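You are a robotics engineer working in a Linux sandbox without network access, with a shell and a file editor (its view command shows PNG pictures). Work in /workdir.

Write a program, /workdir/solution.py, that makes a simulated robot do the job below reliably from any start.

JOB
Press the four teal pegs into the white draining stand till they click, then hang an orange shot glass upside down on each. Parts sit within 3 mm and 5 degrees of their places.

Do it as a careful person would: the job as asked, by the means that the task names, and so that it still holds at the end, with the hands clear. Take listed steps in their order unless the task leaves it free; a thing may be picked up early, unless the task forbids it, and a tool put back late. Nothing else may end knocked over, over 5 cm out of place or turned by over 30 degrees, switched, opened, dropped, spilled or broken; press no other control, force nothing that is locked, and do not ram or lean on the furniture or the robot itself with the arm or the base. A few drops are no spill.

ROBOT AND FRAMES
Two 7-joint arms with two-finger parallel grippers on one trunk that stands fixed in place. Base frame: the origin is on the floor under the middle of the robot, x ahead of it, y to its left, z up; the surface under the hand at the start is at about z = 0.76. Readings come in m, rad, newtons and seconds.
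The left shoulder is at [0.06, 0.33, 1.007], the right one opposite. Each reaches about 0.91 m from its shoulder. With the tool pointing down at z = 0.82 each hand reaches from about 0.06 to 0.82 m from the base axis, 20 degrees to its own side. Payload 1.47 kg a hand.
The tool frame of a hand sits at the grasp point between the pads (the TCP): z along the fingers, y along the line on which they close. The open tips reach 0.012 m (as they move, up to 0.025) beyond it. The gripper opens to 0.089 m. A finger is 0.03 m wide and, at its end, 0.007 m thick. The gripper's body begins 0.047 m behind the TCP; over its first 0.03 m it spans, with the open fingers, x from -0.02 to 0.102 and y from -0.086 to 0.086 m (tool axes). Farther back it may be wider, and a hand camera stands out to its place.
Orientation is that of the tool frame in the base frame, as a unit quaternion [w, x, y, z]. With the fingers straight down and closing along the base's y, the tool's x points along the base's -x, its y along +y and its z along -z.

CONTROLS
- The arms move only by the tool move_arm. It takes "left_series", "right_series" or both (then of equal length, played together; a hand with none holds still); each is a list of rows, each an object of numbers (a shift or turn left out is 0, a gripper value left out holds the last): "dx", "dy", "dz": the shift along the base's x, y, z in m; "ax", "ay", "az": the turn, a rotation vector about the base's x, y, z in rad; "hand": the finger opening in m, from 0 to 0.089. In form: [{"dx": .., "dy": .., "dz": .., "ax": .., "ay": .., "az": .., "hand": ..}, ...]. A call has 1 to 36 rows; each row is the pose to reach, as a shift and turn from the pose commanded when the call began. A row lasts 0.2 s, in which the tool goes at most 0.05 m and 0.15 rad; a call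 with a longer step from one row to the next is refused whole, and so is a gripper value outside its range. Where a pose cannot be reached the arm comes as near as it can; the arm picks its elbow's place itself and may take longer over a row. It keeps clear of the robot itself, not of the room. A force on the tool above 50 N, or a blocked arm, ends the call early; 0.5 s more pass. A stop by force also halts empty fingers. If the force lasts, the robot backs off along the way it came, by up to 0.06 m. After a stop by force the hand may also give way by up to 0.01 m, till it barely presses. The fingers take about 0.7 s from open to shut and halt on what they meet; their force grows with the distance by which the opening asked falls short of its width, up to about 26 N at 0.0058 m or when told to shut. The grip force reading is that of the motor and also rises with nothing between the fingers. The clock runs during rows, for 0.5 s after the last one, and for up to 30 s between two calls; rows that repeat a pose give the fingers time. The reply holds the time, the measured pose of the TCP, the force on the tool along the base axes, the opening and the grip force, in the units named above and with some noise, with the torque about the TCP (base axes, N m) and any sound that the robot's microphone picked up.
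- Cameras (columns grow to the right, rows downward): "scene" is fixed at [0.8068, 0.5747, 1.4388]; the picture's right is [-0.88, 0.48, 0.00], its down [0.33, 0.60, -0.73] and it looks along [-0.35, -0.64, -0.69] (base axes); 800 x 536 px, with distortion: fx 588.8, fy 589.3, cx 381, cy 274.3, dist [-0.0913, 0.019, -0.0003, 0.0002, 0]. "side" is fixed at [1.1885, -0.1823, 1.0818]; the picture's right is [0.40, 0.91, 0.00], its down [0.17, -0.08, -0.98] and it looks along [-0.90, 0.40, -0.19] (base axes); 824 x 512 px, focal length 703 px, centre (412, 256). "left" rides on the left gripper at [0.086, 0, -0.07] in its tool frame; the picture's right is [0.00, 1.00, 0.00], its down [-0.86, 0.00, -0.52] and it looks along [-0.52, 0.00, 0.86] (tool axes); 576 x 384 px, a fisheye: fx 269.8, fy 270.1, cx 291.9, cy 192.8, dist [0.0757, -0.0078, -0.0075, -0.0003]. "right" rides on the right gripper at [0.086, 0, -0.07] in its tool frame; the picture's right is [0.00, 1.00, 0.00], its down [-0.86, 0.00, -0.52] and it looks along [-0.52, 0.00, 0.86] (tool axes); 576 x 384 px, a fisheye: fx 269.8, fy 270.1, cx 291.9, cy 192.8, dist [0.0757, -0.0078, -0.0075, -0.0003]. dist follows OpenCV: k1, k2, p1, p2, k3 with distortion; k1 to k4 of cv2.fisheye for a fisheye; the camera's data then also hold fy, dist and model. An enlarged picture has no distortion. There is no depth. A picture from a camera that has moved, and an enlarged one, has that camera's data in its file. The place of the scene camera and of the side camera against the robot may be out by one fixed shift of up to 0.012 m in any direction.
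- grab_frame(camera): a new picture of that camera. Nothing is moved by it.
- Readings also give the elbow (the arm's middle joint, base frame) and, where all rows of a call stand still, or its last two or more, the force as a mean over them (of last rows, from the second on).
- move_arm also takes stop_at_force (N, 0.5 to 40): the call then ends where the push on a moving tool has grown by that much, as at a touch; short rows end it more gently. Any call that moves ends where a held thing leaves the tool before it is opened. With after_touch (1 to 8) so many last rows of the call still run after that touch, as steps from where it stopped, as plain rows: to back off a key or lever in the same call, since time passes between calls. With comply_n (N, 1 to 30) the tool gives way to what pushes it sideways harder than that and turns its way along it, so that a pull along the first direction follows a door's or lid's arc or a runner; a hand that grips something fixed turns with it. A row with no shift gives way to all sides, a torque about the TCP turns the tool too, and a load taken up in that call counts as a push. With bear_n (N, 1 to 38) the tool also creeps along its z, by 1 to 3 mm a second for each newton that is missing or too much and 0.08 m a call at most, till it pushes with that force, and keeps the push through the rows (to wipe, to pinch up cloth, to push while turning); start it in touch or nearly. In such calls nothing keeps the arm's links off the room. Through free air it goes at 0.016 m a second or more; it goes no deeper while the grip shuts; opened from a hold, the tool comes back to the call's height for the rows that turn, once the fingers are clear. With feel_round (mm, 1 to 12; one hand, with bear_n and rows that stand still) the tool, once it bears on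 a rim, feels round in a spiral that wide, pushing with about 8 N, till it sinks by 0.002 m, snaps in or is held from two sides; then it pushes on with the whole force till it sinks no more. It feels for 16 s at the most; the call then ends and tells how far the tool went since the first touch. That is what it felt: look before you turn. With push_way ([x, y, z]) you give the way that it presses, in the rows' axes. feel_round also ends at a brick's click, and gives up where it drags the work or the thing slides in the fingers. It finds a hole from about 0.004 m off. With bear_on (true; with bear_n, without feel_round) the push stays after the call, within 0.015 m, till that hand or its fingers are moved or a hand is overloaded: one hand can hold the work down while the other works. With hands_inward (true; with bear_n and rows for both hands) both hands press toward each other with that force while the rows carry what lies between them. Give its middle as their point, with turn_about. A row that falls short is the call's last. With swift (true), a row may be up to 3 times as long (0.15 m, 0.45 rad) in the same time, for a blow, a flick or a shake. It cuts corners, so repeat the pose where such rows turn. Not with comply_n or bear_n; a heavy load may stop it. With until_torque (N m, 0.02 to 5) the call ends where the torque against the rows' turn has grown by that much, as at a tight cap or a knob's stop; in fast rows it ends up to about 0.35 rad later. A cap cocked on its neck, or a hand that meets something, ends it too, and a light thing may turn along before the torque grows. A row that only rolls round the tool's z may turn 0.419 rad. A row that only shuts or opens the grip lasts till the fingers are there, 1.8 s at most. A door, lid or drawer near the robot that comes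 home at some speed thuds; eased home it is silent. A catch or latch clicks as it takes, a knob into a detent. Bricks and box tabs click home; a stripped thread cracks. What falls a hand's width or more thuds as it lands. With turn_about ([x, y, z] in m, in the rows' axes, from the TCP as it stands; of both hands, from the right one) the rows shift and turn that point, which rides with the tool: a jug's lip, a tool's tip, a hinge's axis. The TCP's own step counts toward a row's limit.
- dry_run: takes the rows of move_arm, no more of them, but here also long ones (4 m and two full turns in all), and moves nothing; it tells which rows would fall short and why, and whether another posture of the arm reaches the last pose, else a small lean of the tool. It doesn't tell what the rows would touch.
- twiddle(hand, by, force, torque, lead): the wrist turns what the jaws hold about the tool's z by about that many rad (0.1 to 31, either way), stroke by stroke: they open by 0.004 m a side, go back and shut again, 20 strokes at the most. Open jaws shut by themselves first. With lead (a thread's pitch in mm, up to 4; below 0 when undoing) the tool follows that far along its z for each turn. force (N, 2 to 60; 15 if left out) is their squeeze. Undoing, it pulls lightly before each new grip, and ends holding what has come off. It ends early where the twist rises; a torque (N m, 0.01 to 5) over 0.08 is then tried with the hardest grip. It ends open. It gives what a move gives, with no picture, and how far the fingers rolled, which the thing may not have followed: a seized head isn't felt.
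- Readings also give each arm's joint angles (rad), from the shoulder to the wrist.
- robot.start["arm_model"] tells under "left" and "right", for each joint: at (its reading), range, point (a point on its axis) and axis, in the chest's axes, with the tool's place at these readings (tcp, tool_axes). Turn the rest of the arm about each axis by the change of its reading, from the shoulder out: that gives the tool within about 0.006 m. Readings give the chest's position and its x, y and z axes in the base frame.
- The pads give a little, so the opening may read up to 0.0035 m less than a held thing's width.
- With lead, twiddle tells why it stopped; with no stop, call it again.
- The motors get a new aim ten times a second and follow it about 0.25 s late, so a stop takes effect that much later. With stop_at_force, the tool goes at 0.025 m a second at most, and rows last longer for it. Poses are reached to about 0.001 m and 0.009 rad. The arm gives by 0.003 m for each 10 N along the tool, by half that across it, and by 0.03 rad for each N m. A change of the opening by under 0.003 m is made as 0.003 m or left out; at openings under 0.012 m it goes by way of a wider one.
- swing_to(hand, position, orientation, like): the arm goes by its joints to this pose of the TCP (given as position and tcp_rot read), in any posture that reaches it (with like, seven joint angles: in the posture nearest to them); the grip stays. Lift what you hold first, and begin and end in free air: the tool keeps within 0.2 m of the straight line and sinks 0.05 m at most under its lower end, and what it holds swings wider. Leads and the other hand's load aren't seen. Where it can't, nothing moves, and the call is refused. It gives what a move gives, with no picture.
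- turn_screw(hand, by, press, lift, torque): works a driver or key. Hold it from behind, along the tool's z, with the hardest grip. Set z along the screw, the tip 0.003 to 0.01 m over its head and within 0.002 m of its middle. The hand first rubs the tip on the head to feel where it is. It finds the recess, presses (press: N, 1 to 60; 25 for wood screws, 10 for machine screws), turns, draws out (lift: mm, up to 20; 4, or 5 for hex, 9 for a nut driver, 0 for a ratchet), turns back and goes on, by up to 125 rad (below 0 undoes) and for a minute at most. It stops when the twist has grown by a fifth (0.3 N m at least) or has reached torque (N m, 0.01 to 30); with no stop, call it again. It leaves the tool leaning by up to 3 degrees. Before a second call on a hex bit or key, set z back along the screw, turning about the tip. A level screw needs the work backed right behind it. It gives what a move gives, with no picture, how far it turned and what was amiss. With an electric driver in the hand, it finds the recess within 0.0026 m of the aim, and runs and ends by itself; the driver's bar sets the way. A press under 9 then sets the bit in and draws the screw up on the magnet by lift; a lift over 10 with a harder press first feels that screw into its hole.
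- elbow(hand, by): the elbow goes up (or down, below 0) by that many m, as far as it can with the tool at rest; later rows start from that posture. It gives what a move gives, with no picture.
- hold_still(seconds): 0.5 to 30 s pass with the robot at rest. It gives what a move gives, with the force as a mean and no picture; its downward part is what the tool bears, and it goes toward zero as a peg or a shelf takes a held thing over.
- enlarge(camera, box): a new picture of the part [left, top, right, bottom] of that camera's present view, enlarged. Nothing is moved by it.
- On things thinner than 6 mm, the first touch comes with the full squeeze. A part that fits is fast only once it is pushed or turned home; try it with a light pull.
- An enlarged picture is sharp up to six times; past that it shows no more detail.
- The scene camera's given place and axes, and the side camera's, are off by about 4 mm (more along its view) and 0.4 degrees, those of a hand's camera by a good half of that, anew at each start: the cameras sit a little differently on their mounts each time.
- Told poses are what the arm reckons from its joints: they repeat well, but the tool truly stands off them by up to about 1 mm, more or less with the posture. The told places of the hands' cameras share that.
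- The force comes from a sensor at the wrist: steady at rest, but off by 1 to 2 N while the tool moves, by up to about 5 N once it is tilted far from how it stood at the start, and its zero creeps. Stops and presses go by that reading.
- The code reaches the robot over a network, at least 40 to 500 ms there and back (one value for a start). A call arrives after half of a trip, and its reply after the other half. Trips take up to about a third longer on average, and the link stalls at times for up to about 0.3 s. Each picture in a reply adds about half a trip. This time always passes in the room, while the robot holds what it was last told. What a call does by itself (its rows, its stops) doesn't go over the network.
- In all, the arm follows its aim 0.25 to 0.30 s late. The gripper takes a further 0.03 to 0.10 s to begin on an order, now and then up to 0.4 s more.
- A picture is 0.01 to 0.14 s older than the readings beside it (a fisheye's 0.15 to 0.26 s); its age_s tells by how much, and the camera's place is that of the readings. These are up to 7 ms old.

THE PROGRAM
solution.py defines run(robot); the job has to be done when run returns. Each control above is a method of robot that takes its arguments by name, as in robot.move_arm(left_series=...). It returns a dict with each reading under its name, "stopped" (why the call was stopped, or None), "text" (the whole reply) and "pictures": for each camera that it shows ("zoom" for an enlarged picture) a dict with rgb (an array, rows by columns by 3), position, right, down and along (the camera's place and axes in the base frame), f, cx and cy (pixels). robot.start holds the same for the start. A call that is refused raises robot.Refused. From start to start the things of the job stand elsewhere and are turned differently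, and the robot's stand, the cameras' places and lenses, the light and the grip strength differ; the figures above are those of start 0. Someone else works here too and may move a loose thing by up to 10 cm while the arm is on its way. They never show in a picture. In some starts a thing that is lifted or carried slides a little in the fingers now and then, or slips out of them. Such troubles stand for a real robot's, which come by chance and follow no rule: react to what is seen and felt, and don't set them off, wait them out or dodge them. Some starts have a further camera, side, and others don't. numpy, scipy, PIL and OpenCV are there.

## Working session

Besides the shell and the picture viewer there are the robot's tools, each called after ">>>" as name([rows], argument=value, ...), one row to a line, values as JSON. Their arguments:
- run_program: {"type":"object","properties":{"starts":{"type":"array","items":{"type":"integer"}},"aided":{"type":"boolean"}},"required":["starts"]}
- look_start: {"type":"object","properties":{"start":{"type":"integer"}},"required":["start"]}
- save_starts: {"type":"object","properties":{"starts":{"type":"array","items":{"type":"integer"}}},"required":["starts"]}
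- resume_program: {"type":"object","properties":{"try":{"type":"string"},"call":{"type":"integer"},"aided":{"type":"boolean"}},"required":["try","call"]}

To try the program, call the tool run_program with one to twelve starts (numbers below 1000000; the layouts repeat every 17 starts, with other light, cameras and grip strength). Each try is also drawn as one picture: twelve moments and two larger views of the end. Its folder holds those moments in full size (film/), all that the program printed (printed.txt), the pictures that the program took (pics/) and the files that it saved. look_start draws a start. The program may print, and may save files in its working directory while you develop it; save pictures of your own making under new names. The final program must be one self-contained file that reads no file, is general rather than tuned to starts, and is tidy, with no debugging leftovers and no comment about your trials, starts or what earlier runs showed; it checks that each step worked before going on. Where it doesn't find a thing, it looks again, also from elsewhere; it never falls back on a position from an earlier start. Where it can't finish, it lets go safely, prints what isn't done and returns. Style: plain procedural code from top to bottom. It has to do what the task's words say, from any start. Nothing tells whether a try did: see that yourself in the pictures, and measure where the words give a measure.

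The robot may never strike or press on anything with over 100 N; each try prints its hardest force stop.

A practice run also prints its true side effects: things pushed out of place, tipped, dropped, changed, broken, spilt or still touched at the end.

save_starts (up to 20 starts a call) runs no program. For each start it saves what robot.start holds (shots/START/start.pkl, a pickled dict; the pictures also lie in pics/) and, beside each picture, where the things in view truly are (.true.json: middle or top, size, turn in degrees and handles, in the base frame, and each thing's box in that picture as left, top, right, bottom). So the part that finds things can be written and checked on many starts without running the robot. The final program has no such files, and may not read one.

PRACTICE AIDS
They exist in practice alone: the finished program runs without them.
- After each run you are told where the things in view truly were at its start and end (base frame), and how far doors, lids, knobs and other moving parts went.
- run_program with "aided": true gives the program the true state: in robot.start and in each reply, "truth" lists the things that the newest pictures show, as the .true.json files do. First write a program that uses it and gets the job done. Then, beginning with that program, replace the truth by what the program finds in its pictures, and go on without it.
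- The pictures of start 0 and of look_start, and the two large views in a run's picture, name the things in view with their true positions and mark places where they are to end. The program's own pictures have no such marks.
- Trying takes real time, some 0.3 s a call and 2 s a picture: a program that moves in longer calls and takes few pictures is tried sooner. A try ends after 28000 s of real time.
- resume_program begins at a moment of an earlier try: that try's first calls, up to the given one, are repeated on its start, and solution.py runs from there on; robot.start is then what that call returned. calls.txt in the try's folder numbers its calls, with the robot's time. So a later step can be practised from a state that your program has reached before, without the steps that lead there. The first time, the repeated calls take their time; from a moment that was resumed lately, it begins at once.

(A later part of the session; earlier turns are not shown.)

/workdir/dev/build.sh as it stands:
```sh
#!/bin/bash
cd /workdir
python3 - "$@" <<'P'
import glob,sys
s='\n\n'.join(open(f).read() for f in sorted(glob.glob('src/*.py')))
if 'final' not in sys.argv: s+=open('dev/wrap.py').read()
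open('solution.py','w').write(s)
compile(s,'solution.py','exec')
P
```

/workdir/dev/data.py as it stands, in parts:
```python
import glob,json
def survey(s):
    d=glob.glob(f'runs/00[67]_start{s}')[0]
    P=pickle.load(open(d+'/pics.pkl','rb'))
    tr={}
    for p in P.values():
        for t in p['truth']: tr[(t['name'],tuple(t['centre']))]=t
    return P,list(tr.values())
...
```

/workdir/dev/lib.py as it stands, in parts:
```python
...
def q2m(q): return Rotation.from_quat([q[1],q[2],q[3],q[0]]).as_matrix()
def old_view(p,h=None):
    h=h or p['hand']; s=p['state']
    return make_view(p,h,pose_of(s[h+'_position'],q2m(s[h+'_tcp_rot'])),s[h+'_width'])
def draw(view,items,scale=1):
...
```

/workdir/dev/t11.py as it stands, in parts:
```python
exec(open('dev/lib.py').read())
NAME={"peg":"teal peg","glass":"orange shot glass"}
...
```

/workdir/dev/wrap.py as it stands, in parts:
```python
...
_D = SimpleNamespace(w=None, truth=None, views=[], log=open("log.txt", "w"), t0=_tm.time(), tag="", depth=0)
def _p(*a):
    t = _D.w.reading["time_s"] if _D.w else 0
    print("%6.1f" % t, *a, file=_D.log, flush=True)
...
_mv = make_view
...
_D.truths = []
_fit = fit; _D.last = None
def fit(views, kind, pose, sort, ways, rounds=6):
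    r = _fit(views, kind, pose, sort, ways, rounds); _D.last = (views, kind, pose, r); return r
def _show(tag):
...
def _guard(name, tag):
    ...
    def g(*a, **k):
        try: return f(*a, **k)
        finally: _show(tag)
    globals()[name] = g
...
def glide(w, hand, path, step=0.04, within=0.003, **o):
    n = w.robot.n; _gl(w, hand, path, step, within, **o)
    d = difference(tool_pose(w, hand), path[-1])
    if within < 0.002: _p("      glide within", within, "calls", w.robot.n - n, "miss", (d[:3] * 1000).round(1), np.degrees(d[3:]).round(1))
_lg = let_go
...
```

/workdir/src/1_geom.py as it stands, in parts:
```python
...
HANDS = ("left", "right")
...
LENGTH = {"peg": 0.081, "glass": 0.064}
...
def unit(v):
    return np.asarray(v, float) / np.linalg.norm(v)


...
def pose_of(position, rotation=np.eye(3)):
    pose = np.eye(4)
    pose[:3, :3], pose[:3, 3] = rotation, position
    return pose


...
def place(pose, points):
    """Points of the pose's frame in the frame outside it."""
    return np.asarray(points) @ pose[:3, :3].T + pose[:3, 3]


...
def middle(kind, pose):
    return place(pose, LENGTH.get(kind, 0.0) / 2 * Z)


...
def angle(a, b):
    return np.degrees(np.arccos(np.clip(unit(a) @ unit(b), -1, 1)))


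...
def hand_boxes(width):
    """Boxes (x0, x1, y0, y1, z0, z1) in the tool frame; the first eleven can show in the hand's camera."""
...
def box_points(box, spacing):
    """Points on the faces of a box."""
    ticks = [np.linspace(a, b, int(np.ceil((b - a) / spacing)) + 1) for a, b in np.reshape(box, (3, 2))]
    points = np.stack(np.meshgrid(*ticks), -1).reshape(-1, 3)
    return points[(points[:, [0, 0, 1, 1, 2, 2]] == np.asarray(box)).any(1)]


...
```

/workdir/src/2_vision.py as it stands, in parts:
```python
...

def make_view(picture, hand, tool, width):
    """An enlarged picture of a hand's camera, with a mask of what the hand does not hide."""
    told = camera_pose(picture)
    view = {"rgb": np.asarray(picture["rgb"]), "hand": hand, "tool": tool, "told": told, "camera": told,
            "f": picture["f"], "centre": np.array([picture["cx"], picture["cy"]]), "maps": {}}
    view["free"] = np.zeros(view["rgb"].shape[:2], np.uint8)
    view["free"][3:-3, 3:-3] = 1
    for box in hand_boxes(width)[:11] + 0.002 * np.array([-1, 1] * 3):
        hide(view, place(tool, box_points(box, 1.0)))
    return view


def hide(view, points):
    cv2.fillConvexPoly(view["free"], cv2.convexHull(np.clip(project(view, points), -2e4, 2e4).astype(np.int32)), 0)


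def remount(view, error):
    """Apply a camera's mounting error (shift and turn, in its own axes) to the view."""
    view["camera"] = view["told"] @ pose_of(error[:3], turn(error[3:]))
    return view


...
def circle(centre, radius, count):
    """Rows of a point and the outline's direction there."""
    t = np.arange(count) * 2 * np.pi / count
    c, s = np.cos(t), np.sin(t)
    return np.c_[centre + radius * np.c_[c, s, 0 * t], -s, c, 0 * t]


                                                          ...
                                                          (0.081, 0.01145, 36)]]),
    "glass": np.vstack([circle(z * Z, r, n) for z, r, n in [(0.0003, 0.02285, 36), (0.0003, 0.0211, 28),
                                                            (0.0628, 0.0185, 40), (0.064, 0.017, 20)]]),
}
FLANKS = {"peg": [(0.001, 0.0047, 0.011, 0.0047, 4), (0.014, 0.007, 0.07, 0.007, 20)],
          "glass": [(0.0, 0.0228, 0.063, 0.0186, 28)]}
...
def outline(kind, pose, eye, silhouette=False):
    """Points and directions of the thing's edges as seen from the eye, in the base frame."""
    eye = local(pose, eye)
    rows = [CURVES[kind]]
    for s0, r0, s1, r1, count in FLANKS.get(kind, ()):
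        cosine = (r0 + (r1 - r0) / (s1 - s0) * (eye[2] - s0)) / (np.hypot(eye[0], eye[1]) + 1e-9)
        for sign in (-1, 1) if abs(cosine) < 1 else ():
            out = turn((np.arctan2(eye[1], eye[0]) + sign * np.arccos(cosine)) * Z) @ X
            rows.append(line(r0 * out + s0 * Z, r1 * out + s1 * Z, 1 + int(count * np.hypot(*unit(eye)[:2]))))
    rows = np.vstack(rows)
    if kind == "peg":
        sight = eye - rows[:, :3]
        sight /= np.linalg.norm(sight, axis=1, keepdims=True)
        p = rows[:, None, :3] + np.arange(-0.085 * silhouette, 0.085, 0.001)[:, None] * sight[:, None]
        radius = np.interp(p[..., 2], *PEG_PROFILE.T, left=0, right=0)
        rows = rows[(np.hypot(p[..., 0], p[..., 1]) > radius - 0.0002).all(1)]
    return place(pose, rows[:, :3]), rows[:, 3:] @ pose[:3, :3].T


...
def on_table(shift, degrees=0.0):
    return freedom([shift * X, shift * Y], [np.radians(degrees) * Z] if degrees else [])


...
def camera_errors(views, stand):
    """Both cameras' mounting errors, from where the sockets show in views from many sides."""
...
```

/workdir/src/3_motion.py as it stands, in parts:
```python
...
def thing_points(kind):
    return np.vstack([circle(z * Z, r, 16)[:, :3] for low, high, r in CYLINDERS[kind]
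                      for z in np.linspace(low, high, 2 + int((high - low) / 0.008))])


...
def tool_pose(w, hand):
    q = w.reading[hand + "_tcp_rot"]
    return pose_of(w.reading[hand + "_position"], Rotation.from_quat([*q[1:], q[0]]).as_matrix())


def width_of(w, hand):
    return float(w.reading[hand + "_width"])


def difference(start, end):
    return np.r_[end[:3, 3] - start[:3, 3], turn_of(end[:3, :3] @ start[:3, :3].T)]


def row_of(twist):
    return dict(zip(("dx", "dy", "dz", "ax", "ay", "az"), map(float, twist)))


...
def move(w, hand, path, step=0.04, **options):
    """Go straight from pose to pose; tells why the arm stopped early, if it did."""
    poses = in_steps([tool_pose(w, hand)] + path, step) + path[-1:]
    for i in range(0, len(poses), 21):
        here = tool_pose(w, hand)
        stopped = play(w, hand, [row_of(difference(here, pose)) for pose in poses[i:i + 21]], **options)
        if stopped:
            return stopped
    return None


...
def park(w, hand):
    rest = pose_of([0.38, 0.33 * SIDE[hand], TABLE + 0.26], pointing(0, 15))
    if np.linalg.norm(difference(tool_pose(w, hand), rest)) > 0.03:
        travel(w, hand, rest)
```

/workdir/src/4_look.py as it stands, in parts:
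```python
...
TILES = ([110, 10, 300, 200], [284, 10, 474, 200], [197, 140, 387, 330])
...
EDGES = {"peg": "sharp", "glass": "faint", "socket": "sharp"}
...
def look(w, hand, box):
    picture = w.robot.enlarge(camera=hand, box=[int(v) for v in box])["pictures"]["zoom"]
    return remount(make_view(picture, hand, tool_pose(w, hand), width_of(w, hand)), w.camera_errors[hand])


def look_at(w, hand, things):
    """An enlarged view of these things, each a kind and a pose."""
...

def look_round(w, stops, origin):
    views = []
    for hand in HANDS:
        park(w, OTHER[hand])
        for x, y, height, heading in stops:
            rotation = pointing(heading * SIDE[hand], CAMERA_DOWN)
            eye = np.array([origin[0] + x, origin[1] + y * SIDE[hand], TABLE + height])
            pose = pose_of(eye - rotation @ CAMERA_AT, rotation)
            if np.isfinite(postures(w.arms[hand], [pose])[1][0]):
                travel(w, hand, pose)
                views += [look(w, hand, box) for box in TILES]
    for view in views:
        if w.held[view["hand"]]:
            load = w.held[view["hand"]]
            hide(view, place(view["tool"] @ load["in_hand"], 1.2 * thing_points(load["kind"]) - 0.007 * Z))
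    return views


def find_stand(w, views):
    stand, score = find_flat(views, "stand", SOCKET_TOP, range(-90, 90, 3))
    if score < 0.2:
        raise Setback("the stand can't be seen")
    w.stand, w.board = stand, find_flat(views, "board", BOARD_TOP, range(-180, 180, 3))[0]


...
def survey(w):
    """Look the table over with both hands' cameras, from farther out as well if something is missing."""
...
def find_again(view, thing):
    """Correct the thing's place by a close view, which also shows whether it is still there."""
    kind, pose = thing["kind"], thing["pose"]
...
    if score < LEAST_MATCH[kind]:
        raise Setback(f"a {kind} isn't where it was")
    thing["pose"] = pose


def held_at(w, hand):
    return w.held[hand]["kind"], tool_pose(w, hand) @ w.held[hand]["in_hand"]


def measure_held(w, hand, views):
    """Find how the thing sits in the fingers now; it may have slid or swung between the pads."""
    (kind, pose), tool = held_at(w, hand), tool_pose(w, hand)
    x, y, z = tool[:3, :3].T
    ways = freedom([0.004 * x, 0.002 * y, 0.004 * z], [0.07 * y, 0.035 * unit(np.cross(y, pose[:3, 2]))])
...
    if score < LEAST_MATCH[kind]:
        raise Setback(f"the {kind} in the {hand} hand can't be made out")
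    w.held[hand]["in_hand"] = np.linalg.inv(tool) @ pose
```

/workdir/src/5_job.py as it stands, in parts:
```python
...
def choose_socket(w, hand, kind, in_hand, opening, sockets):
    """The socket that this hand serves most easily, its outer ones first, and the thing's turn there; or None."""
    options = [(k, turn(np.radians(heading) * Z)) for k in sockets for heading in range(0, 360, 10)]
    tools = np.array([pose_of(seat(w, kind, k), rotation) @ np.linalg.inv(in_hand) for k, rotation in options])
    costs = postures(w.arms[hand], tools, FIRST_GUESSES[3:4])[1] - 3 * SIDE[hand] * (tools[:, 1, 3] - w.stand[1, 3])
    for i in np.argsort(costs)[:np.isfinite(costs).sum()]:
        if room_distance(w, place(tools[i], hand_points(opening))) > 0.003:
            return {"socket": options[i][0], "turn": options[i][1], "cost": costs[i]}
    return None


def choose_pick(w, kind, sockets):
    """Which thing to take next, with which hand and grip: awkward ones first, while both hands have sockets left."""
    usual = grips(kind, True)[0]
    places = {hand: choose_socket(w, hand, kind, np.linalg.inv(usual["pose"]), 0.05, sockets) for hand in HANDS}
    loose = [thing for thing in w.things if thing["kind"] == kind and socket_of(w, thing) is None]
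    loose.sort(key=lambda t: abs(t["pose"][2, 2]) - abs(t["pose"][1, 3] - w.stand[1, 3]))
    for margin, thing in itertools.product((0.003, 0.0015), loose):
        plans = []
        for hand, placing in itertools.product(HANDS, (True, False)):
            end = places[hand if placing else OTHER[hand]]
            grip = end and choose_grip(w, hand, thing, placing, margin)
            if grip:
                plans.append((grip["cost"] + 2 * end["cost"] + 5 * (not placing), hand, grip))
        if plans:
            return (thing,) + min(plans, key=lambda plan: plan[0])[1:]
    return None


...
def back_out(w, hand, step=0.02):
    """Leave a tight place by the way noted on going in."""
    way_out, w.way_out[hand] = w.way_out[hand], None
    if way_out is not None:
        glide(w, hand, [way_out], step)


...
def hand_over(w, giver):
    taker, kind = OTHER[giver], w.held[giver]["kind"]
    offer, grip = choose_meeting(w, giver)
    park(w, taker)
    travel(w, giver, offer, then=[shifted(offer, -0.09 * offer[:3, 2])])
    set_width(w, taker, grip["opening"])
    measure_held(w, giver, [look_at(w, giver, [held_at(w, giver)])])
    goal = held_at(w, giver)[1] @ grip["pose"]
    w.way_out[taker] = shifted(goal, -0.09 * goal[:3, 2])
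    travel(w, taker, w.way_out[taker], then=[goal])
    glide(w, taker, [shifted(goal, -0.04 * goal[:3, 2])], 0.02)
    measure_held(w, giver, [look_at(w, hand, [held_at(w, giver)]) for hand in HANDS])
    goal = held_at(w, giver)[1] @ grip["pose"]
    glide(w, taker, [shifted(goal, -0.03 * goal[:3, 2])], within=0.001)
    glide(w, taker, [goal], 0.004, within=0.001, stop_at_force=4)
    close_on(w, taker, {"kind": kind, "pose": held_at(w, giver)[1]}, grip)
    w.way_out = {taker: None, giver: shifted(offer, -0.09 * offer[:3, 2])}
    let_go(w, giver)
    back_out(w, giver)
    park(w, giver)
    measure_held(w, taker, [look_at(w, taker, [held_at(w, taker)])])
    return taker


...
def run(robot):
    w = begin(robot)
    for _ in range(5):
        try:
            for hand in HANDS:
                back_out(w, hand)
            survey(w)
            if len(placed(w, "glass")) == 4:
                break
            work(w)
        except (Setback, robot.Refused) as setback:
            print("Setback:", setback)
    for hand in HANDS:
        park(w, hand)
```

```bash
cd /workdir && python3 - <<'E'
def edit(p,*pairs):
    s=open(p).read()
    for a,b in pairs:
        assert s.count(a)==1,(p,a,s.count(a))
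        s=s.replace(a,b)
    open(p,'w').write(s)
edit('src/2_vision.py',
('''    "glass": np.vstack([circle(z * Z, r, n) for z, r, n in [(0.0003, 0.02285, 36), (0.0003, 0.0211, 28),
                                                            (0.0628, 0.0185, 40), (0.064, 0.017, 20)]]),
}
''','''    "glass": np.vstack([circle(0.0003 * Z, 0.02285, 36), circle(0.0003 * Z, 0.0211, 28), circle(0.0628 * Z, 0.0185, 36)]),
}
GLASS_BOTTOM_INSIDE, GLASS_BOTTOM_OUTSIDE = circle(0.056 * Z, 0.0172, 24), circle(0.064 * Z, 0.017, 20)
'''),
('''    rows = np.vstack(rows)
    if kind == "peg":''','''    if kind == "glass":
        rows.append(GLASS_BOTTOM_OUTSIDE if eye[2] > LENGTH["glass"] else GLASS_BOTTOM_INSIDE)
    rows = np.vstack(rows)
    if kind == "peg":'''),
('''    for box in hand_boxes(width)[:11] + 0.002 * np.array([-1, 1] * 3):
        hide(view, place(tool, box_points(box, 1.0)))
''',''),
('''def make_view(picture, hand, tool, width):
    """An enlarged picture of a hand's camera, with a mask of what the hand does not hide."""''','''def make_view(picture, hand):
    """An enlarged picture of a hand's camera, with a mask of the pixels to go by."""'''),
('"hand": hand, "tool": tool, "told"','"hand": hand, "told"'),
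)
edit('src/4_look.py',
('make_view(picture, hand, tool_pose(w, hand), width_of(w, hand))','make_view(picture, hand)'),
('''                views += [look(w, hand, box) for box in TILES]
    for view in views:
        if w.held[view["hand"]]:
            load = w.held[view["hand"]]
            hide(view, place(view["tool"] @ load["in_hand"], 1.2 * thing_points(load["kind"]) - 0.007 * Z))
    return views
''','''                views += [without_hand(w, hand, look(w, hand, box)) for box in TILES]
    return views
'''),
('''def look_round(''','''def without_hand(w, hand, view):
    for box in hand_boxes(width_of(w, hand))[:11] + 0.002 * np.array([-1, 1] * 3):
        hide(view, place(tool_pose(w, hand), box_points(box, 1.0)))
    if w.held[hand]:
        kind, pose = held_at(w, hand)
        hide(view, place(pose, 1.3 * thing_points(kind) - 0.01 * Z))
    return view


def look_round('''),
('''    pose, score = fit([view], kind, pose, EDGES[kind], on_table(0.005, 4 * (abs(pose[2, 2]) < 0.9)))
''','''    ways = on_table(0.005, 4 * (abs(pose[2, 2]) < 0.9))
    pose, score = max((fit([view], kind, pose, EDGES[kind], ways, seed=seed) for seed in range(3)), key=lambda f: f[1])
'''),
('''    pose, score = fit(views, kind, pose, EDGES[kind], ways, 0.03)
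''','''    pose, score = max((fit(views, kind, pose, EDGES[kind], ways, 0.015, seed) for seed in range(3)), key=lambda f: f[1])
'''),
)
edit('src/3_motion.py',
('''    here = tool_pose(w, hand)
    reply = w.robot.dry_run(**{hand + "_series": [row_of(difference(here, pose)) for pose in path]})
    return "every row is in reach" in reply["text"]
''','''    twists = np.array([difference(tool_pose(w, hand), pose) for pose in path])
    for before, twist in zip(twists, twists[1:]):
        if np.linalg.norm(twist[3:] - before[3:]) > np.pi:
            twist[3:] -= 2 * np.pi * unit(twist[3:])
    return "every row is in reach" in w.robot.dry_run(**{hand + "_series": [row_of(t) for t in twists]})["text"]
'''),
('''    for _ in range(5):
        stopped''','''    for _ in range(4):
        stopped'''),
)
edit('src/5_job.py',
('''"turn": options[i][1], "cost": costs[i]}''','''"turn": options[i][1], "across": hand != HANDS[options[i][0] < 2]}'''),
('''2 * end["cost"] + 5''','''end["across"] + 5'''),
('''    back_out(w, giver)
    park(w, giver)
    measure_held(w, taker, [look_at(w, taker, [held_at(w, taker)])])
''','''    back_out(w, giver)
    measure_held(w, taker, [look_at(w, hand, [held_at(w, taker)]) for hand in HANDS])
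    park(w, giver)
'''),
)
edit('dev/wrap.py',
('''def make_view(picture, hand, tool, width):
    v = _mv(picture, hand, tool, width); v["width"] = width;''','''def make_view(picture, hand):
    v = _mv(picture, hand); v["tool"] = tool_pose(_D.w, hand); v["width"] = width_of(_D.w, hand);'''),
('''def fit(views, kind, pose, sort, ways, rounds=6):
    r = _fit(views, kind, pose, sort, ways, rounds); _D.last = (views, kind, pose, r); return r''',
'''def fit(views, kind, pose, *a, **k):
    r = _fit(views, kind, pose, *a, **k)
    if _D.last is None: _D.last = (views, kind, pose, r)
    elif r[1] > _D.last[3][1]: _D.last = _D.last[:3] + (r,)
    return r'''),
('''        try: return f(*a, **k)
        finally''','''        _D.last = None
        try: return f(*a, **k)
        finally'''),
('''    if within < 0.002: _p(''','''    if within < 0.0009 or (within < 0.002 and np.linalg.norm(d[:3]) > 0.0012): _p('''),
)
edit('dev/lib.py',('''    return make_view(p,h,pose_of(s[h+'_position'],q2m(s[h+'_tcp_rot'])),s[h+'_width'])''','''    v=make_view(p,h); v['tool']=pose_of(s[h+'_position'],q2m(s[h+'_tcp_rot']))
    for box in hand_boxes(s[h+'_width'])[:11]+0.002*np.array([-1,1]*3): hide(v,place(v['tool'],box_points(box,1.0)))
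    return v'''))
E
cat > dev/edit.py <<'E'
def edit(p,*pairs):
    s=open(p).read()
    for a,b in pairs:
        assert s.count(a)==1,(p,a,s.count(a))
        s=s.replace(a,b)
    open(p,'w').write(s)
E
cat > dev/t6.py <<'E'
exec(open('dev/lib.py').read())
for s in map(int,sys.argv[1:]):
    P,tr=survey.__globals__['_old'](s); t0=time.time()
    views=[old_view(p) for n,p in P.items() if '_' in n]
    w=SimpleNamespace(clicked=set(),held={}); find_stand(w,views); err=camera_errors(views,w.stand)
    for v in views: remount(v,err[v['hand']])
    find_stand(w,views); out=[]
    for kind,name,f in(('peg','teal peg',find_pegs),('glass','orange shot glass',find_glasses)):
        seen=[]
        for sc,p in sorted(f(views),key=lambda x:-x[0]):
            m=middle(kind,p)
            if any(np.linalg.norm(m-q)<(0.036 if kind=='glass' else 0.016) for q in seen): continue
            seen.append(m); t=min((t for t in tr if t['name']==name),key=lambda t:np.linalg.norm(m-t['centre']))
            d=(m-t['centre'])*1000; tilt=angle(p[:3,2]*(1 if kind=='peg' else -1),Z)
            out.append(f"{sc:.2f}"+(f"/{np.linalg.norm(d):.0f}mm{'' if abs(tilt-t['tilt'])<2 else 'TILT%.0f/%s'%(tilt,t['tilt'])}" if np.linalg.norm(d)<15 else f"FALSE{m.round(2)}t{tilt:.0f}"))
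        out.append('|')
    print(s,' '.join(out),'%.0fs'%(time.time()-t0))
E
sed -i 's/^def survey(s):/def _old(s):/' dev/data.py
(python3 dev/t6.py 0 1 2 3 4 5 6 7 > /tmp/a.txt 2>&1 &) ; python3 dev/t6.py 8 10 12 13 14 15 16 > /tmp/b.txt 2>&1; sleep 25; cat /tmp/a.txt /tmp/b.txt; dev/build.sh
```

```text
0 0.67/3mm 0.60/3mm 0.59/3mm 0.41/3mm | 0.68/2mm 0.67/2mm 0.48/2mm 0.47/2mm | 11s
1 0.64/1mm 0.64/1mm 0.63/1mm 0.61/1mm | 0.72/1mm 0.68/0mm 0.67/1mm 0.56/0mm | 12s
2 0.65/2mm 0.63/2mm 0.61/2mm 0.49/2mmTILT86/88 0.30FALSE[ 0.68 -0.15  0.81]t28 | 0.75/2mm 0.69/1mm 0.68/2mm | 12s
3 0.66/2mm 0.59/2mm 0.49/2mm 0.45/2mm | 0.72/2mm 0.70/2mm 0.69/2mm 0.65/2mm | 11s
4 0.66/2mm 0.61/2mm 0.59/2mm 0.50/3mm | 0.70/2mm 0.69/2mm 0.66/2mm 0.65/2mm | 12s
5 0.61/3mm 0.58/2mm 0.57/2mm 0.40/2mm | 0.70/2mm 0.67/2mm 0.66/2mm 0.62/2mm | 12s
6 0.59/4mm 0.57/4mm 0.55/4mm 0.51/4mm | 0.68/4mm 0.66/4mm 0.66/4mm 0.58/4mm | 11s
7 0.65/2mm 0.62/2mm 0.61/2mm 0.59/2mm | 0.73/2mm 0.71/2mm 0.69/2mm 0.68/2mm | 14s
8 0.61/2mm 0.60/1mm 0.58/1mm 0.58/1mm | 0.71/1mm 0.70/1mm 0.66/1mm 0.64/1mm | 12s
10 0.66/2mm 0.66/2mm 0.62/2mm 0.45/2mm | 0.72/1mm 0.71/1mm 0.66/1mm 0.51/2mm | 13s
12 0.65/1mm 0.63/1mm 0.59/1mm 0.49/1mm | 0.73/1mm 0.71/0mm 0.66/0mm 0.51/0mm | 12s
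13 0.68/2mm 0.65/2mm 0.51/1mm 0.48/2mm | 0.77/2mm 0.73/2mm 0.69/2mm 0.58/1mm | 13s
14 0.66/1mm 0.62/1mm 0.52/1mm 0.46/1mm | 0.75/0mm 0.74/1mm 0.67/0mm 0.52/1mm | 11s
15 0.62/2mm 0.58/2mm 0.41/3mm 0.35/2mm 0.31FALSE[ 0.68 -0.2   0.82]t28 | 0.73/2mm 0.70/2mm 0.70/2mm 0.70/2mm | 14s
16 0.67/1mm 0.63/1mm 0.46/2mm 0.40/2mm | 0.74/1mm 0.74/0mm 0.69/1mm 0.68/0mm | 15s
```

>>> run_program(starts=[0,3,12,14,15,2], aided=true)

```text
start 0: the program ran to its end; ended at 778 s after 583 calls; force stops 0; side effects: none; picture: runs/010_start0/film.png
truly, at the start (base frame, m): orange shot glass middle [0.482, 0.243, 0.781], turned 80.0 degrees; orange shot glass middle [0.503, 0.169, 0.781], turned -94.0 degrees; orange shot glass middle [0.595, 0.042, 0.801], turned -90.0 degrees; orange shot glass middle [0.595, -0.034, 0.801], turned -90.0 degrees; teal peg middle [0.692, 0.24, 0.777], turned 41.0 degrees; teal peg middle [0.669, 0.118, 0.811], turned -90.0 degrees; teal peg middle [0.669, 0.042, 0.811], turned -90.0 degrees; teal peg middle [0.669, -0.034, 0.811], turned -90.0 degrees; kitchen scale tare button middle [0.594, 0.445, 0.779], slid to -0.0 (shut 0.0, open 0.002)
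truly, at the end (base frame, m): orange shot glass middle [0.766, -0.034, 0.835], turned 65.0 degrees; orange shot glass middle [0.765, 0.042, 0.835], turned -142.0 degrees; orange shot glass middle [0.766, 0.117, 0.835], turned 60.0 degrees; orange shot glass middle [0.765, 0.194, 0.835], turned 60.0 degrees; teal peg middle [0.765, -0.034, 0.819], turned -151.0 degrees; teal peg middle [0.765, 0.118, 0.819], turned -90.0 degrees; teal peg middle [0.765, 0.194, 0.819], turned -70.0 degrees; teal peg middle [0.765, 0.042, 0.819], turned -90.0 degrees; kitchen scale tare button middle [0.594, 0.445, 0.779], slid to -0.0 (shut 0.0, open 0.002); round tray middle [0.71, -0.38, 0.772], turned -90.0 degrees; kitchen scale middle [0.68, 0.5, 0.769], turned -90.0 degrees
truly, parts that move: kitchen scale tare button slides from 0 (shut) to 2 (open) mm: -0 at the start, -0 to -0 on the way, -0 at the end; spare carton front wall turns from 0 (shut) to 90 (open) degrees: -0 at the start, -0 to -0 on the way, -0 at the end; spare carton top flap turns from 0 (shut) to 100 (open) degrees: -0 at the start, -0 to -0 on the way, -0 at the end; spare carton lid turns from 0 (shut) to 100 (open) degrees: -0 at the start, -0 to -0 on the way, -0 at the end; ink pad lid turns from 0 (shut) to 180 (open) degrees: 180 at the start, 180 to 180 on the way, 180 at the end
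Setback: a glass isn't where it was

start 3: the program ran to its end; ended at 655 s after 454 calls; force stops 0; side effects: none; picture: runs/010_start3/film.png
truly, at the start (base frame, m): orange shot glass middle [0.545, 0.044, 0.801], turned -90.0 degrees; orange shot glass middle [0.545, -0.032, 0.801], turned -90.0 degrees; orange shot glass middle [0.545, -0.108, 0.801], turned -90.0 degrees; orange shot glass middle [0.545, -0.184, 0.801], turned -90.0 degrees; teal peg middle [0.664, 0.135, 0.772], turned 10.0 degrees; teal peg middle [0.65, -0.057, 0.781], turned 96.0 degrees; teal peg middle [0.619, -0.108, 0.811], turned -90.0 degrees; teal peg middle [0.619, -0.184, 0.811], turned -90.0 degrees; kitchen scale tare button middle [0.544, 0.295, 0.779], slid to -0.0 (shut 0.0, open 0.002); grey work board middle [0.64, -0.07, 0.771], turned -90.0 degrees; kitchen scale middle [0.63, 0.35, 0.769], turned -90.0 degrees; white draining stand middle [0.715, -0.07, 0.779], turned -90.0 degrees
truly, at the end (base frame, m): orange shot glass middle [0.545, 0.044, 0.801], turned -90.0 degrees; orange shot glass middle [0.545, -0.032, 0.801], turned -90.0 degrees; orange shot glass middle [0.545, -0.108, 0.801], turned -90.0 degrees; orange shot glass middle [0.545, -0.184, 0.801], turned -90.0 degrees; teal peg middle [0.715, -0.184, 0.819], turned 112.0 degrees; teal peg middle [0.648, -0.057, 0.781], turned 173.0 degrees; teal peg middle [0.715, -0.032, 0.819], turned -80.0 degrees; teal peg middle [0.715, 0.044, 0.819], turned -70.0 degrees; kitchen scale tare button middle [0.544, 0.295, 0.779], slid to -0.0 (shut 0.0, open 0.002); kitchen scale middle [0.63, 0.35, 0.769], turned -90.0 degrees; round tray middle [0.66, -0.53, 0.772], turned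 -90.0 degrees; microfibre cloth middle [0.63, 0.571, 0.766], its own corners [[0.524, 0.629, 0.763], [0.525, 0.624, 0.769], [0.726, 0.637, 0.769], [0.725, 0.641, 0.763]], 52% lying open; grey work board middle [0.64, -0.07, 0.771], turned -90.0 degrees
truly, parts that move: kitchen scale tare button slides from 0 (shut) to 2 (open) mm: -0 at the start, -0 to -0 on the way, -0 at the end; spare carton front wall turns from 0 (shut) to 90 (open) degrees: -0 at the start, -0 to -0 on the way, -0 at the end; spare carton top flap turns from 0 (shut) to 100 (open) degrees: -0 at the start, -0 to -0 on the way, -0 at the end; spare carton lid turns from 0 (shut) to 100 (open) degrees: -0 at the start, -0 to -0 on the way, -0 at the end
Setback: no peg can be taken
Setback: no peg can be taken
Setback: no peg can be taken
Setback: no peg can be taken
Setback: no peg can be taken

start 12: the program ran to its end; ended at 698 s after 524 calls; force stops 0; side effects: none; picture: runs/010_start12/film.png
truly, at the start (base frame, m): orange shot glass middle [0.448, 0.078, 0.781], turned 82.0 degrees; orange shot glass middle [0.545, 0.018, 0.801], turned -90.0 degrees; orange shot glass middle [0.545, -0.058, 0.801], turned -90.0 degrees; orange shot glass middle [0.545, -0.134, 0.801], turned -90.0 degrees; teal peg middle [0.665, 0.062, 0.79], turned -89.0 degrees; teal peg middle [0.661, 0.194, 0.772], turned 49.0 degrees; teal peg middle [0.619, -0.058, 0.811], turned -90.0 degrees; teal peg middle [0.619, -0.134, 0.811], turned -90.0 degrees; kitchen scale tare button middle [0.544, 0.345, 0.779], slid to -0.0 (shut 0.0, open 0.002); grey work board middle [0.64, -0.02, 0.771], turned -90.0 degrees; kitchen scale middle [0.63, 0.4, 0.769], turned -90.0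 degrees; white draining stand middle [0.715, -0.02, 0.779], turned -90.0 degrees
truly, at the end (base frame, m): orange shot glass middle [0.715, 0.094, 0.835], turned -129.0 degrees; orange shot glass middle [0.715, 0.017, 0.835], turned 60.0 degrees; orange shot glass middle [0.715, -0.058, 0.835], turned 110.0 degrees; orange shot glass middle [0.715, -0.134, 0.835], turned 89.0 degrees; teal peg middle [0.715, -0.058, 0.819], turned -95.0 degrees; teal peg middle [0.715, -0.134, 0.819], turned 111.0 degrees; teal peg middle [0.715, 0.018, 0.819], turned -70.0 degrees; teal peg middle [0.715, 0.094, 0.819], turned -71.0 degrees; kitchen scale tare button middle [0.544, 0.345, 0.779], slid to -0.0 (shut 0.0, open 0.002); kitchen scale middle [0.63, 0.4, 0.769], turned -90.0 degrees; round tray middle [0.66, -0.48, 0.772], turned -90.0 degrees
truly, parts that move: kitchen scale tare button slides from 0 (shut) to 2 (open) mm: -0 at the start, -0 to -0 on the way, -0 at the end; spare carton top flap turns from 0 (shut) to 100 (open) degrees: -0 at the start, -0 to -0 on the way, -0 at the end; spare carton front wall turns from 0 (shut) to 90 (open) degrees: -0 at the start, -0 to -0 on the way, -0 at the end; ink pad lid turns from 0 (shut) to 180 (open) degrees: 180 at the start, 180 to 180 on the way, 180 at the end

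start 14: the program ran to its end; ended at 820 s after 575 calls; force stops 0; side effects: none; picture: runs/010_start14/film.png
truly, at the start (base frame, m): orange shot glass middle [0.54, 0.15, 0.781], turned -169.0 degrees; orange shot glass middle [0.595, -0.032, 0.801], turned -90.0 degrees; orange shot glass middle [0.595, -0.108, 0.801], turned -90.0 degrees; orange shot glass middle [0.595, -0.184, 0.801], turned -90.0 degrees; teal peg middle [0.694, 0.124, 0.772], turned 148.0 degrees; teal peg middle [0.682, 0.076, 0.781], turned 85.0 degrees; teal peg middle [0.669, -0.108, 0.811], turned -90.0 degrees; teal peg middle [0.669, -0.184, 0.811], turned -90.0 degrees; kitchen scale tare button middle [0.594, 0.295, 0.779], slid to -0.0 (shut 0.0, open 0.002); kitchen scale middle [0.68, 0.35, 0.769], turned -90.0 degrees; grey work board middle [0.69, -0.07, 0.771], turned -90.0 degrees
truly, at the end (base frame, m): orange shot glass middle [0.54, 0.15, 0.781], turned -169.0 degrees; orange shot glass middle [0.595, -0.032, 0.801], turned -90.0 degrees; orange shot glass middle [0.595, -0.108, 0.801], turned -90.0 degrees; orange shot glass middle [0.595, -0.184, 0.801], turned -90.0 degrees; teal peg middle [0.766, -0.185, 0.819], turned 112.0 degrees; teal peg middle [0.683, 0.076, 0.781], turned 85.0 degrees; teal peg middle [0.766, 0.043, 0.819], turned -71.0 degrees; teal peg middle [0.766, -0.109, 0.819], turned -89.0 degrees; kitchen scale tare button middle [0.594, 0.295, 0.779], slid to -0.0 (shut 0.0, open 0.002); kitchen scale middle [0.68, 0.35, 0.769], turned -90.0 degrees
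truly, parts that move: kitchen scale tare button slides from 0 (shut) to 2 (open) mm: -0 at the start, -0 to -0 on the way, -0 at the end; spare carton front wall turns from 0 (shut) to 90 (open) degrees: -0 at the start, -0 to -0 on the way, -0 at the end; spare carton top flap turns from 0 (shut) to 100 (open) degrees: -0 at the start, -0 to -0 on the way, -0 at the end; ink pad lid turns from 0 (shut) to 180 (open) degrees: 180 at the start, 180 to 180 on the way, 180 at the end
Setback: the press on a peg was stopped
Setback: the press on a peg was stopped
Setback: the press on a peg was stopped
Setback: the press on a peg was stopped
Setback: the press on a peg was stopped

start 15: the program ran to its end; ended at 521 s after 396 calls; force stops 0; side effects: none; picture: runs/010_start15/film.png
truly, at the start (base frame, m): orange shot glass middle [0.595, 0.044, 0.801], turned -90.0 degrees; orange shot glass middle [0.581, -0.041, 0.801], turned 158.0 degrees; orange shot glass middle [0.595, -0.108, 0.801], turned -90.0 degrees; orange shot glass middle [0.595, -0.184, 0.801], turned -90.0 degrees; teal peg middle [0.695, 0.075, 0.778], turned 41.0 degrees; teal peg middle [0.686, 0.131, 0.772], turned 41.0 degrees; teal peg middle [0.669, -0.108, 0.811], turned -90.0 degrees; teal peg middle [0.669, -0.184, 0.811], turned -90.0 degrees; kitchen scale tare button middle [0.594, 0.295, 0.779], slid to -0.0 (shut 0.0, open 0.002); grey work board middle [0.69, -0.07, 0.771], turned -90.0 degrees; kitchen scale middle [0.68, 0.35, 0.769], turned -90.0 degrees; white draining stand middle [0.765, -0.07, 0.779], turned -90.0 degrees
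truly, at the end (base frame, m): orange shot glass middle [0.595, 0.044, 0.801], turned -90.0 degrees; orange shot glass middle [0.581, -0.041, 0.801], turned 158.0 degrees; orange shot glass middle [0.595, -0.108, 0.801], turned -90.0 degrees; orange shot glass middle [0.595, -0.184, 0.801], turned -90.0 degrees; teal peg middle [0.695, 0.075, 0.778], turned 41.0 degrees; teal peg middle [0.686, 0.131, 0.772], turned 41.0 degrees; teal peg middle [0.765, -0.108, 0.819], turned -90.0 degrees; teal peg middle [0.765, -0.184, 0.819], turned -100.0 degrees; kitchen scale tare button middle [0.594, 0.295, 0.779], slid to -0.0 (shut 0.0, open 0.002); kitchen scale middle [0.68, 0.35, 0.769], turned -90.0 degrees
truly, parts that move: kitchen scale tare button slides from 0 (shut) to 2 (open) mm: -0 at the start, -0 to -0 on the way, -0 at the end; spare carton front wall turns from 0 (shut) to 90 (open) degrees: -0 at the start, -0 to -0 on the way, -0 at the end; spare carton top flap turns from 0 (shut) to 100 (open) degrees: -0 at the start, -0 to -0 on the way, -0 at the end; spare carton lid turns from 0 (shut) to 100 (open) degrees: -0 at the start, -0 to -0 on the way, -0 at the end; ink pad lid turns from 0 (shut) to 180 (open) degrees: 180 at the start, 180 to 180 on the way, 180 at the end
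Setback: no peg can be taken
Setback: no peg can be taken
Setback: no peg can be taken
Setback: no peg can be taken
Setback: no peg can be taken

start 2: the program ran to its end; ended at 666 s after 519 calls; force stops 0; side effects: none; picture: runs/010_start2/film.png
truly, at the start (base frame, m): orange shot glass middle [0.606, 0.209, 0.781], turned -178.0 degrees; orange shot glass middle [0.566, 0.027, 0.801], turned 131.0 degrees; orange shot glass middle [0.595, -0.058, 0.801], turned -90.0 degrees; orange shot glass middle [0.595, -0.134, 0.801], turned -90.0 degrees; teal peg middle [0.682, 0.2, 0.772], turned 117.0 degrees; teal peg middle [0.669, 0.018, 0.811], turned -90.0 degrees; teal peg middle [0.669, -0.058, 0.811], turned -90.0 degrees; teal peg middle [0.669, -0.134, 0.811], turned -90.0 degrees; kitchen scale tare button middle [0.594, 0.345, 0.779], slid to -0.0 (shut 0.0, open 0.002); grey work board middle [0.69, -0.02, 0.771], turned -90.0 degrees; white draining stand middle [0.765, -0.02, 0.779], turned -90.0 degrees; kitchen scale middle [0.68, 0.4, 0.769], turned -90.0 degrees
truly, at the end (base frame, m): orange shot glass middle [0.765, -0.134, 0.835], turned 158.0 degrees; orange shot glass middle [0.765, 0.017, 0.835], turned -160.0 degrees; orange shot glass middle [0.765, -0.058, 0.835], turned 110.0 degrees; orange shot glass middle [0.765, 0.094, 0.835], turned 40.0 degrees; teal peg middle [0.765, -0.134, 0.819], turned 110.0 degrees; teal peg middle [0.765, 0.094, 0.819], turned -81.0 degrees; teal peg middle [0.765, 0.018, 0.819], turned -70.0 degrees; teal peg middle [0.765, -0.058, 0.819], turned -81.0 degrees; kitchen scale tare button middle [0.594, 0.345, 0.779], slid to -0.0 (shut 0.0, open 0.002); kitchen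 scale middle [0.68, 0.4, 0.769], turned -90.0 degrees; round tray middle [0.71, -0.48, 0.772], turned -90.0 degrees
truly, parts that move: kitchen scale tare button slides from 0 (shut) to 2 (open) mm: -0 at the start, -0 to -0 on the way, -0 at the end; spare carton front wall turns from 0 (shut) to 90 (open) degrees: -0 at the start, -0 to -0 on the way, -0 at the end; spare carton top flap turns from 0 (shut) to 100 (open) degrees: -0 at the start, -0 to -0 on the way, -0 at the end; spare carton lid turns from 0 (shut) to 100 (open) degrees: -0 at the start, -0 to -0 on the way, -0 at the end; ink pad lid turns from 0 (shut) to 180 (open) degrees: 180 at the start, 180 to 180 on the way, 180 at the end
```

```bash
cd /workdir && for d in runs/010_*; do echo "== $d"; grep -E "SETBACK|END|Error|stopped.*(left the|leaves|block)|heard: [^s]|dry:|swing" $d/log.txt | cut -c1-210 | awk '!s[substr($0,8,60)]++' | head -14; done
```

```text
== runs/010_start0
 564.6 SETBACK a glass isn't where it was
 777.6 END real 975 cpu 53
== runs/010_start12
 697.8 END real 868 cpu 43
== runs/010_start14
 325.4    #226 move_arm ['left'] ['heard: snap', 'stops so far: 1', 'stopped in row 1 (left hand): the arm was blocked; the commanded pose is now the measured one'] F [-2.1, 1.2, 3.2] [0.2, 0.6, 0.0] w 0.0 0.0
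 327.0 SETBACK the press on a peg was stopped
 443.7    #313 move_arm ['left'] ['stops so far: 2', 'stopped in row 1 (left hand): the arm was blocked; the commanded pose is now the measured one'] F [-1.4, 1.0, 3.0] [0.7, 0.8, -0.2] w 0.0 0.0
 561.4    #399 move_arm ['left'] ['stops so far: 3', 'stopped in row 1 (left hand): the arm was blocked; the commanded pose is now the measured one'] F [-2.4, 1.0, 3.6] [0.6, 0.9, -0.4] w 0.0 0.0
 682.9    #485 move_arm ['left'] ['stops so far: 4', 'stopped in row 1 (left hand): the arm was blocked; the commanded pose is now the measured one'] F [-0.6, 0.5, 2.2] [0.4, 1.4, -0.1] w 0.0 0.0
 813.4    #573 move_arm ['left'] ['stops so far: 5', 'stopped in row 1 (left hand): the arm was blocked; the commanded pose is now the measured one'] F [0.3, 0.1, 0.7] [0.5, 1.5, -0.6] w 0.0 0.0
 819.9 END real 975 cpu 83
== runs/010_start15
 191.1 SETBACK no peg can be taken
 521.2 END real 630 cpu 85
== runs/010_start2
 665.7 END real 828 cpu 42
== runs/010_start3
 312.6 SETBACK no peg can be taken
 654.5 END real 801 cpu 92
```

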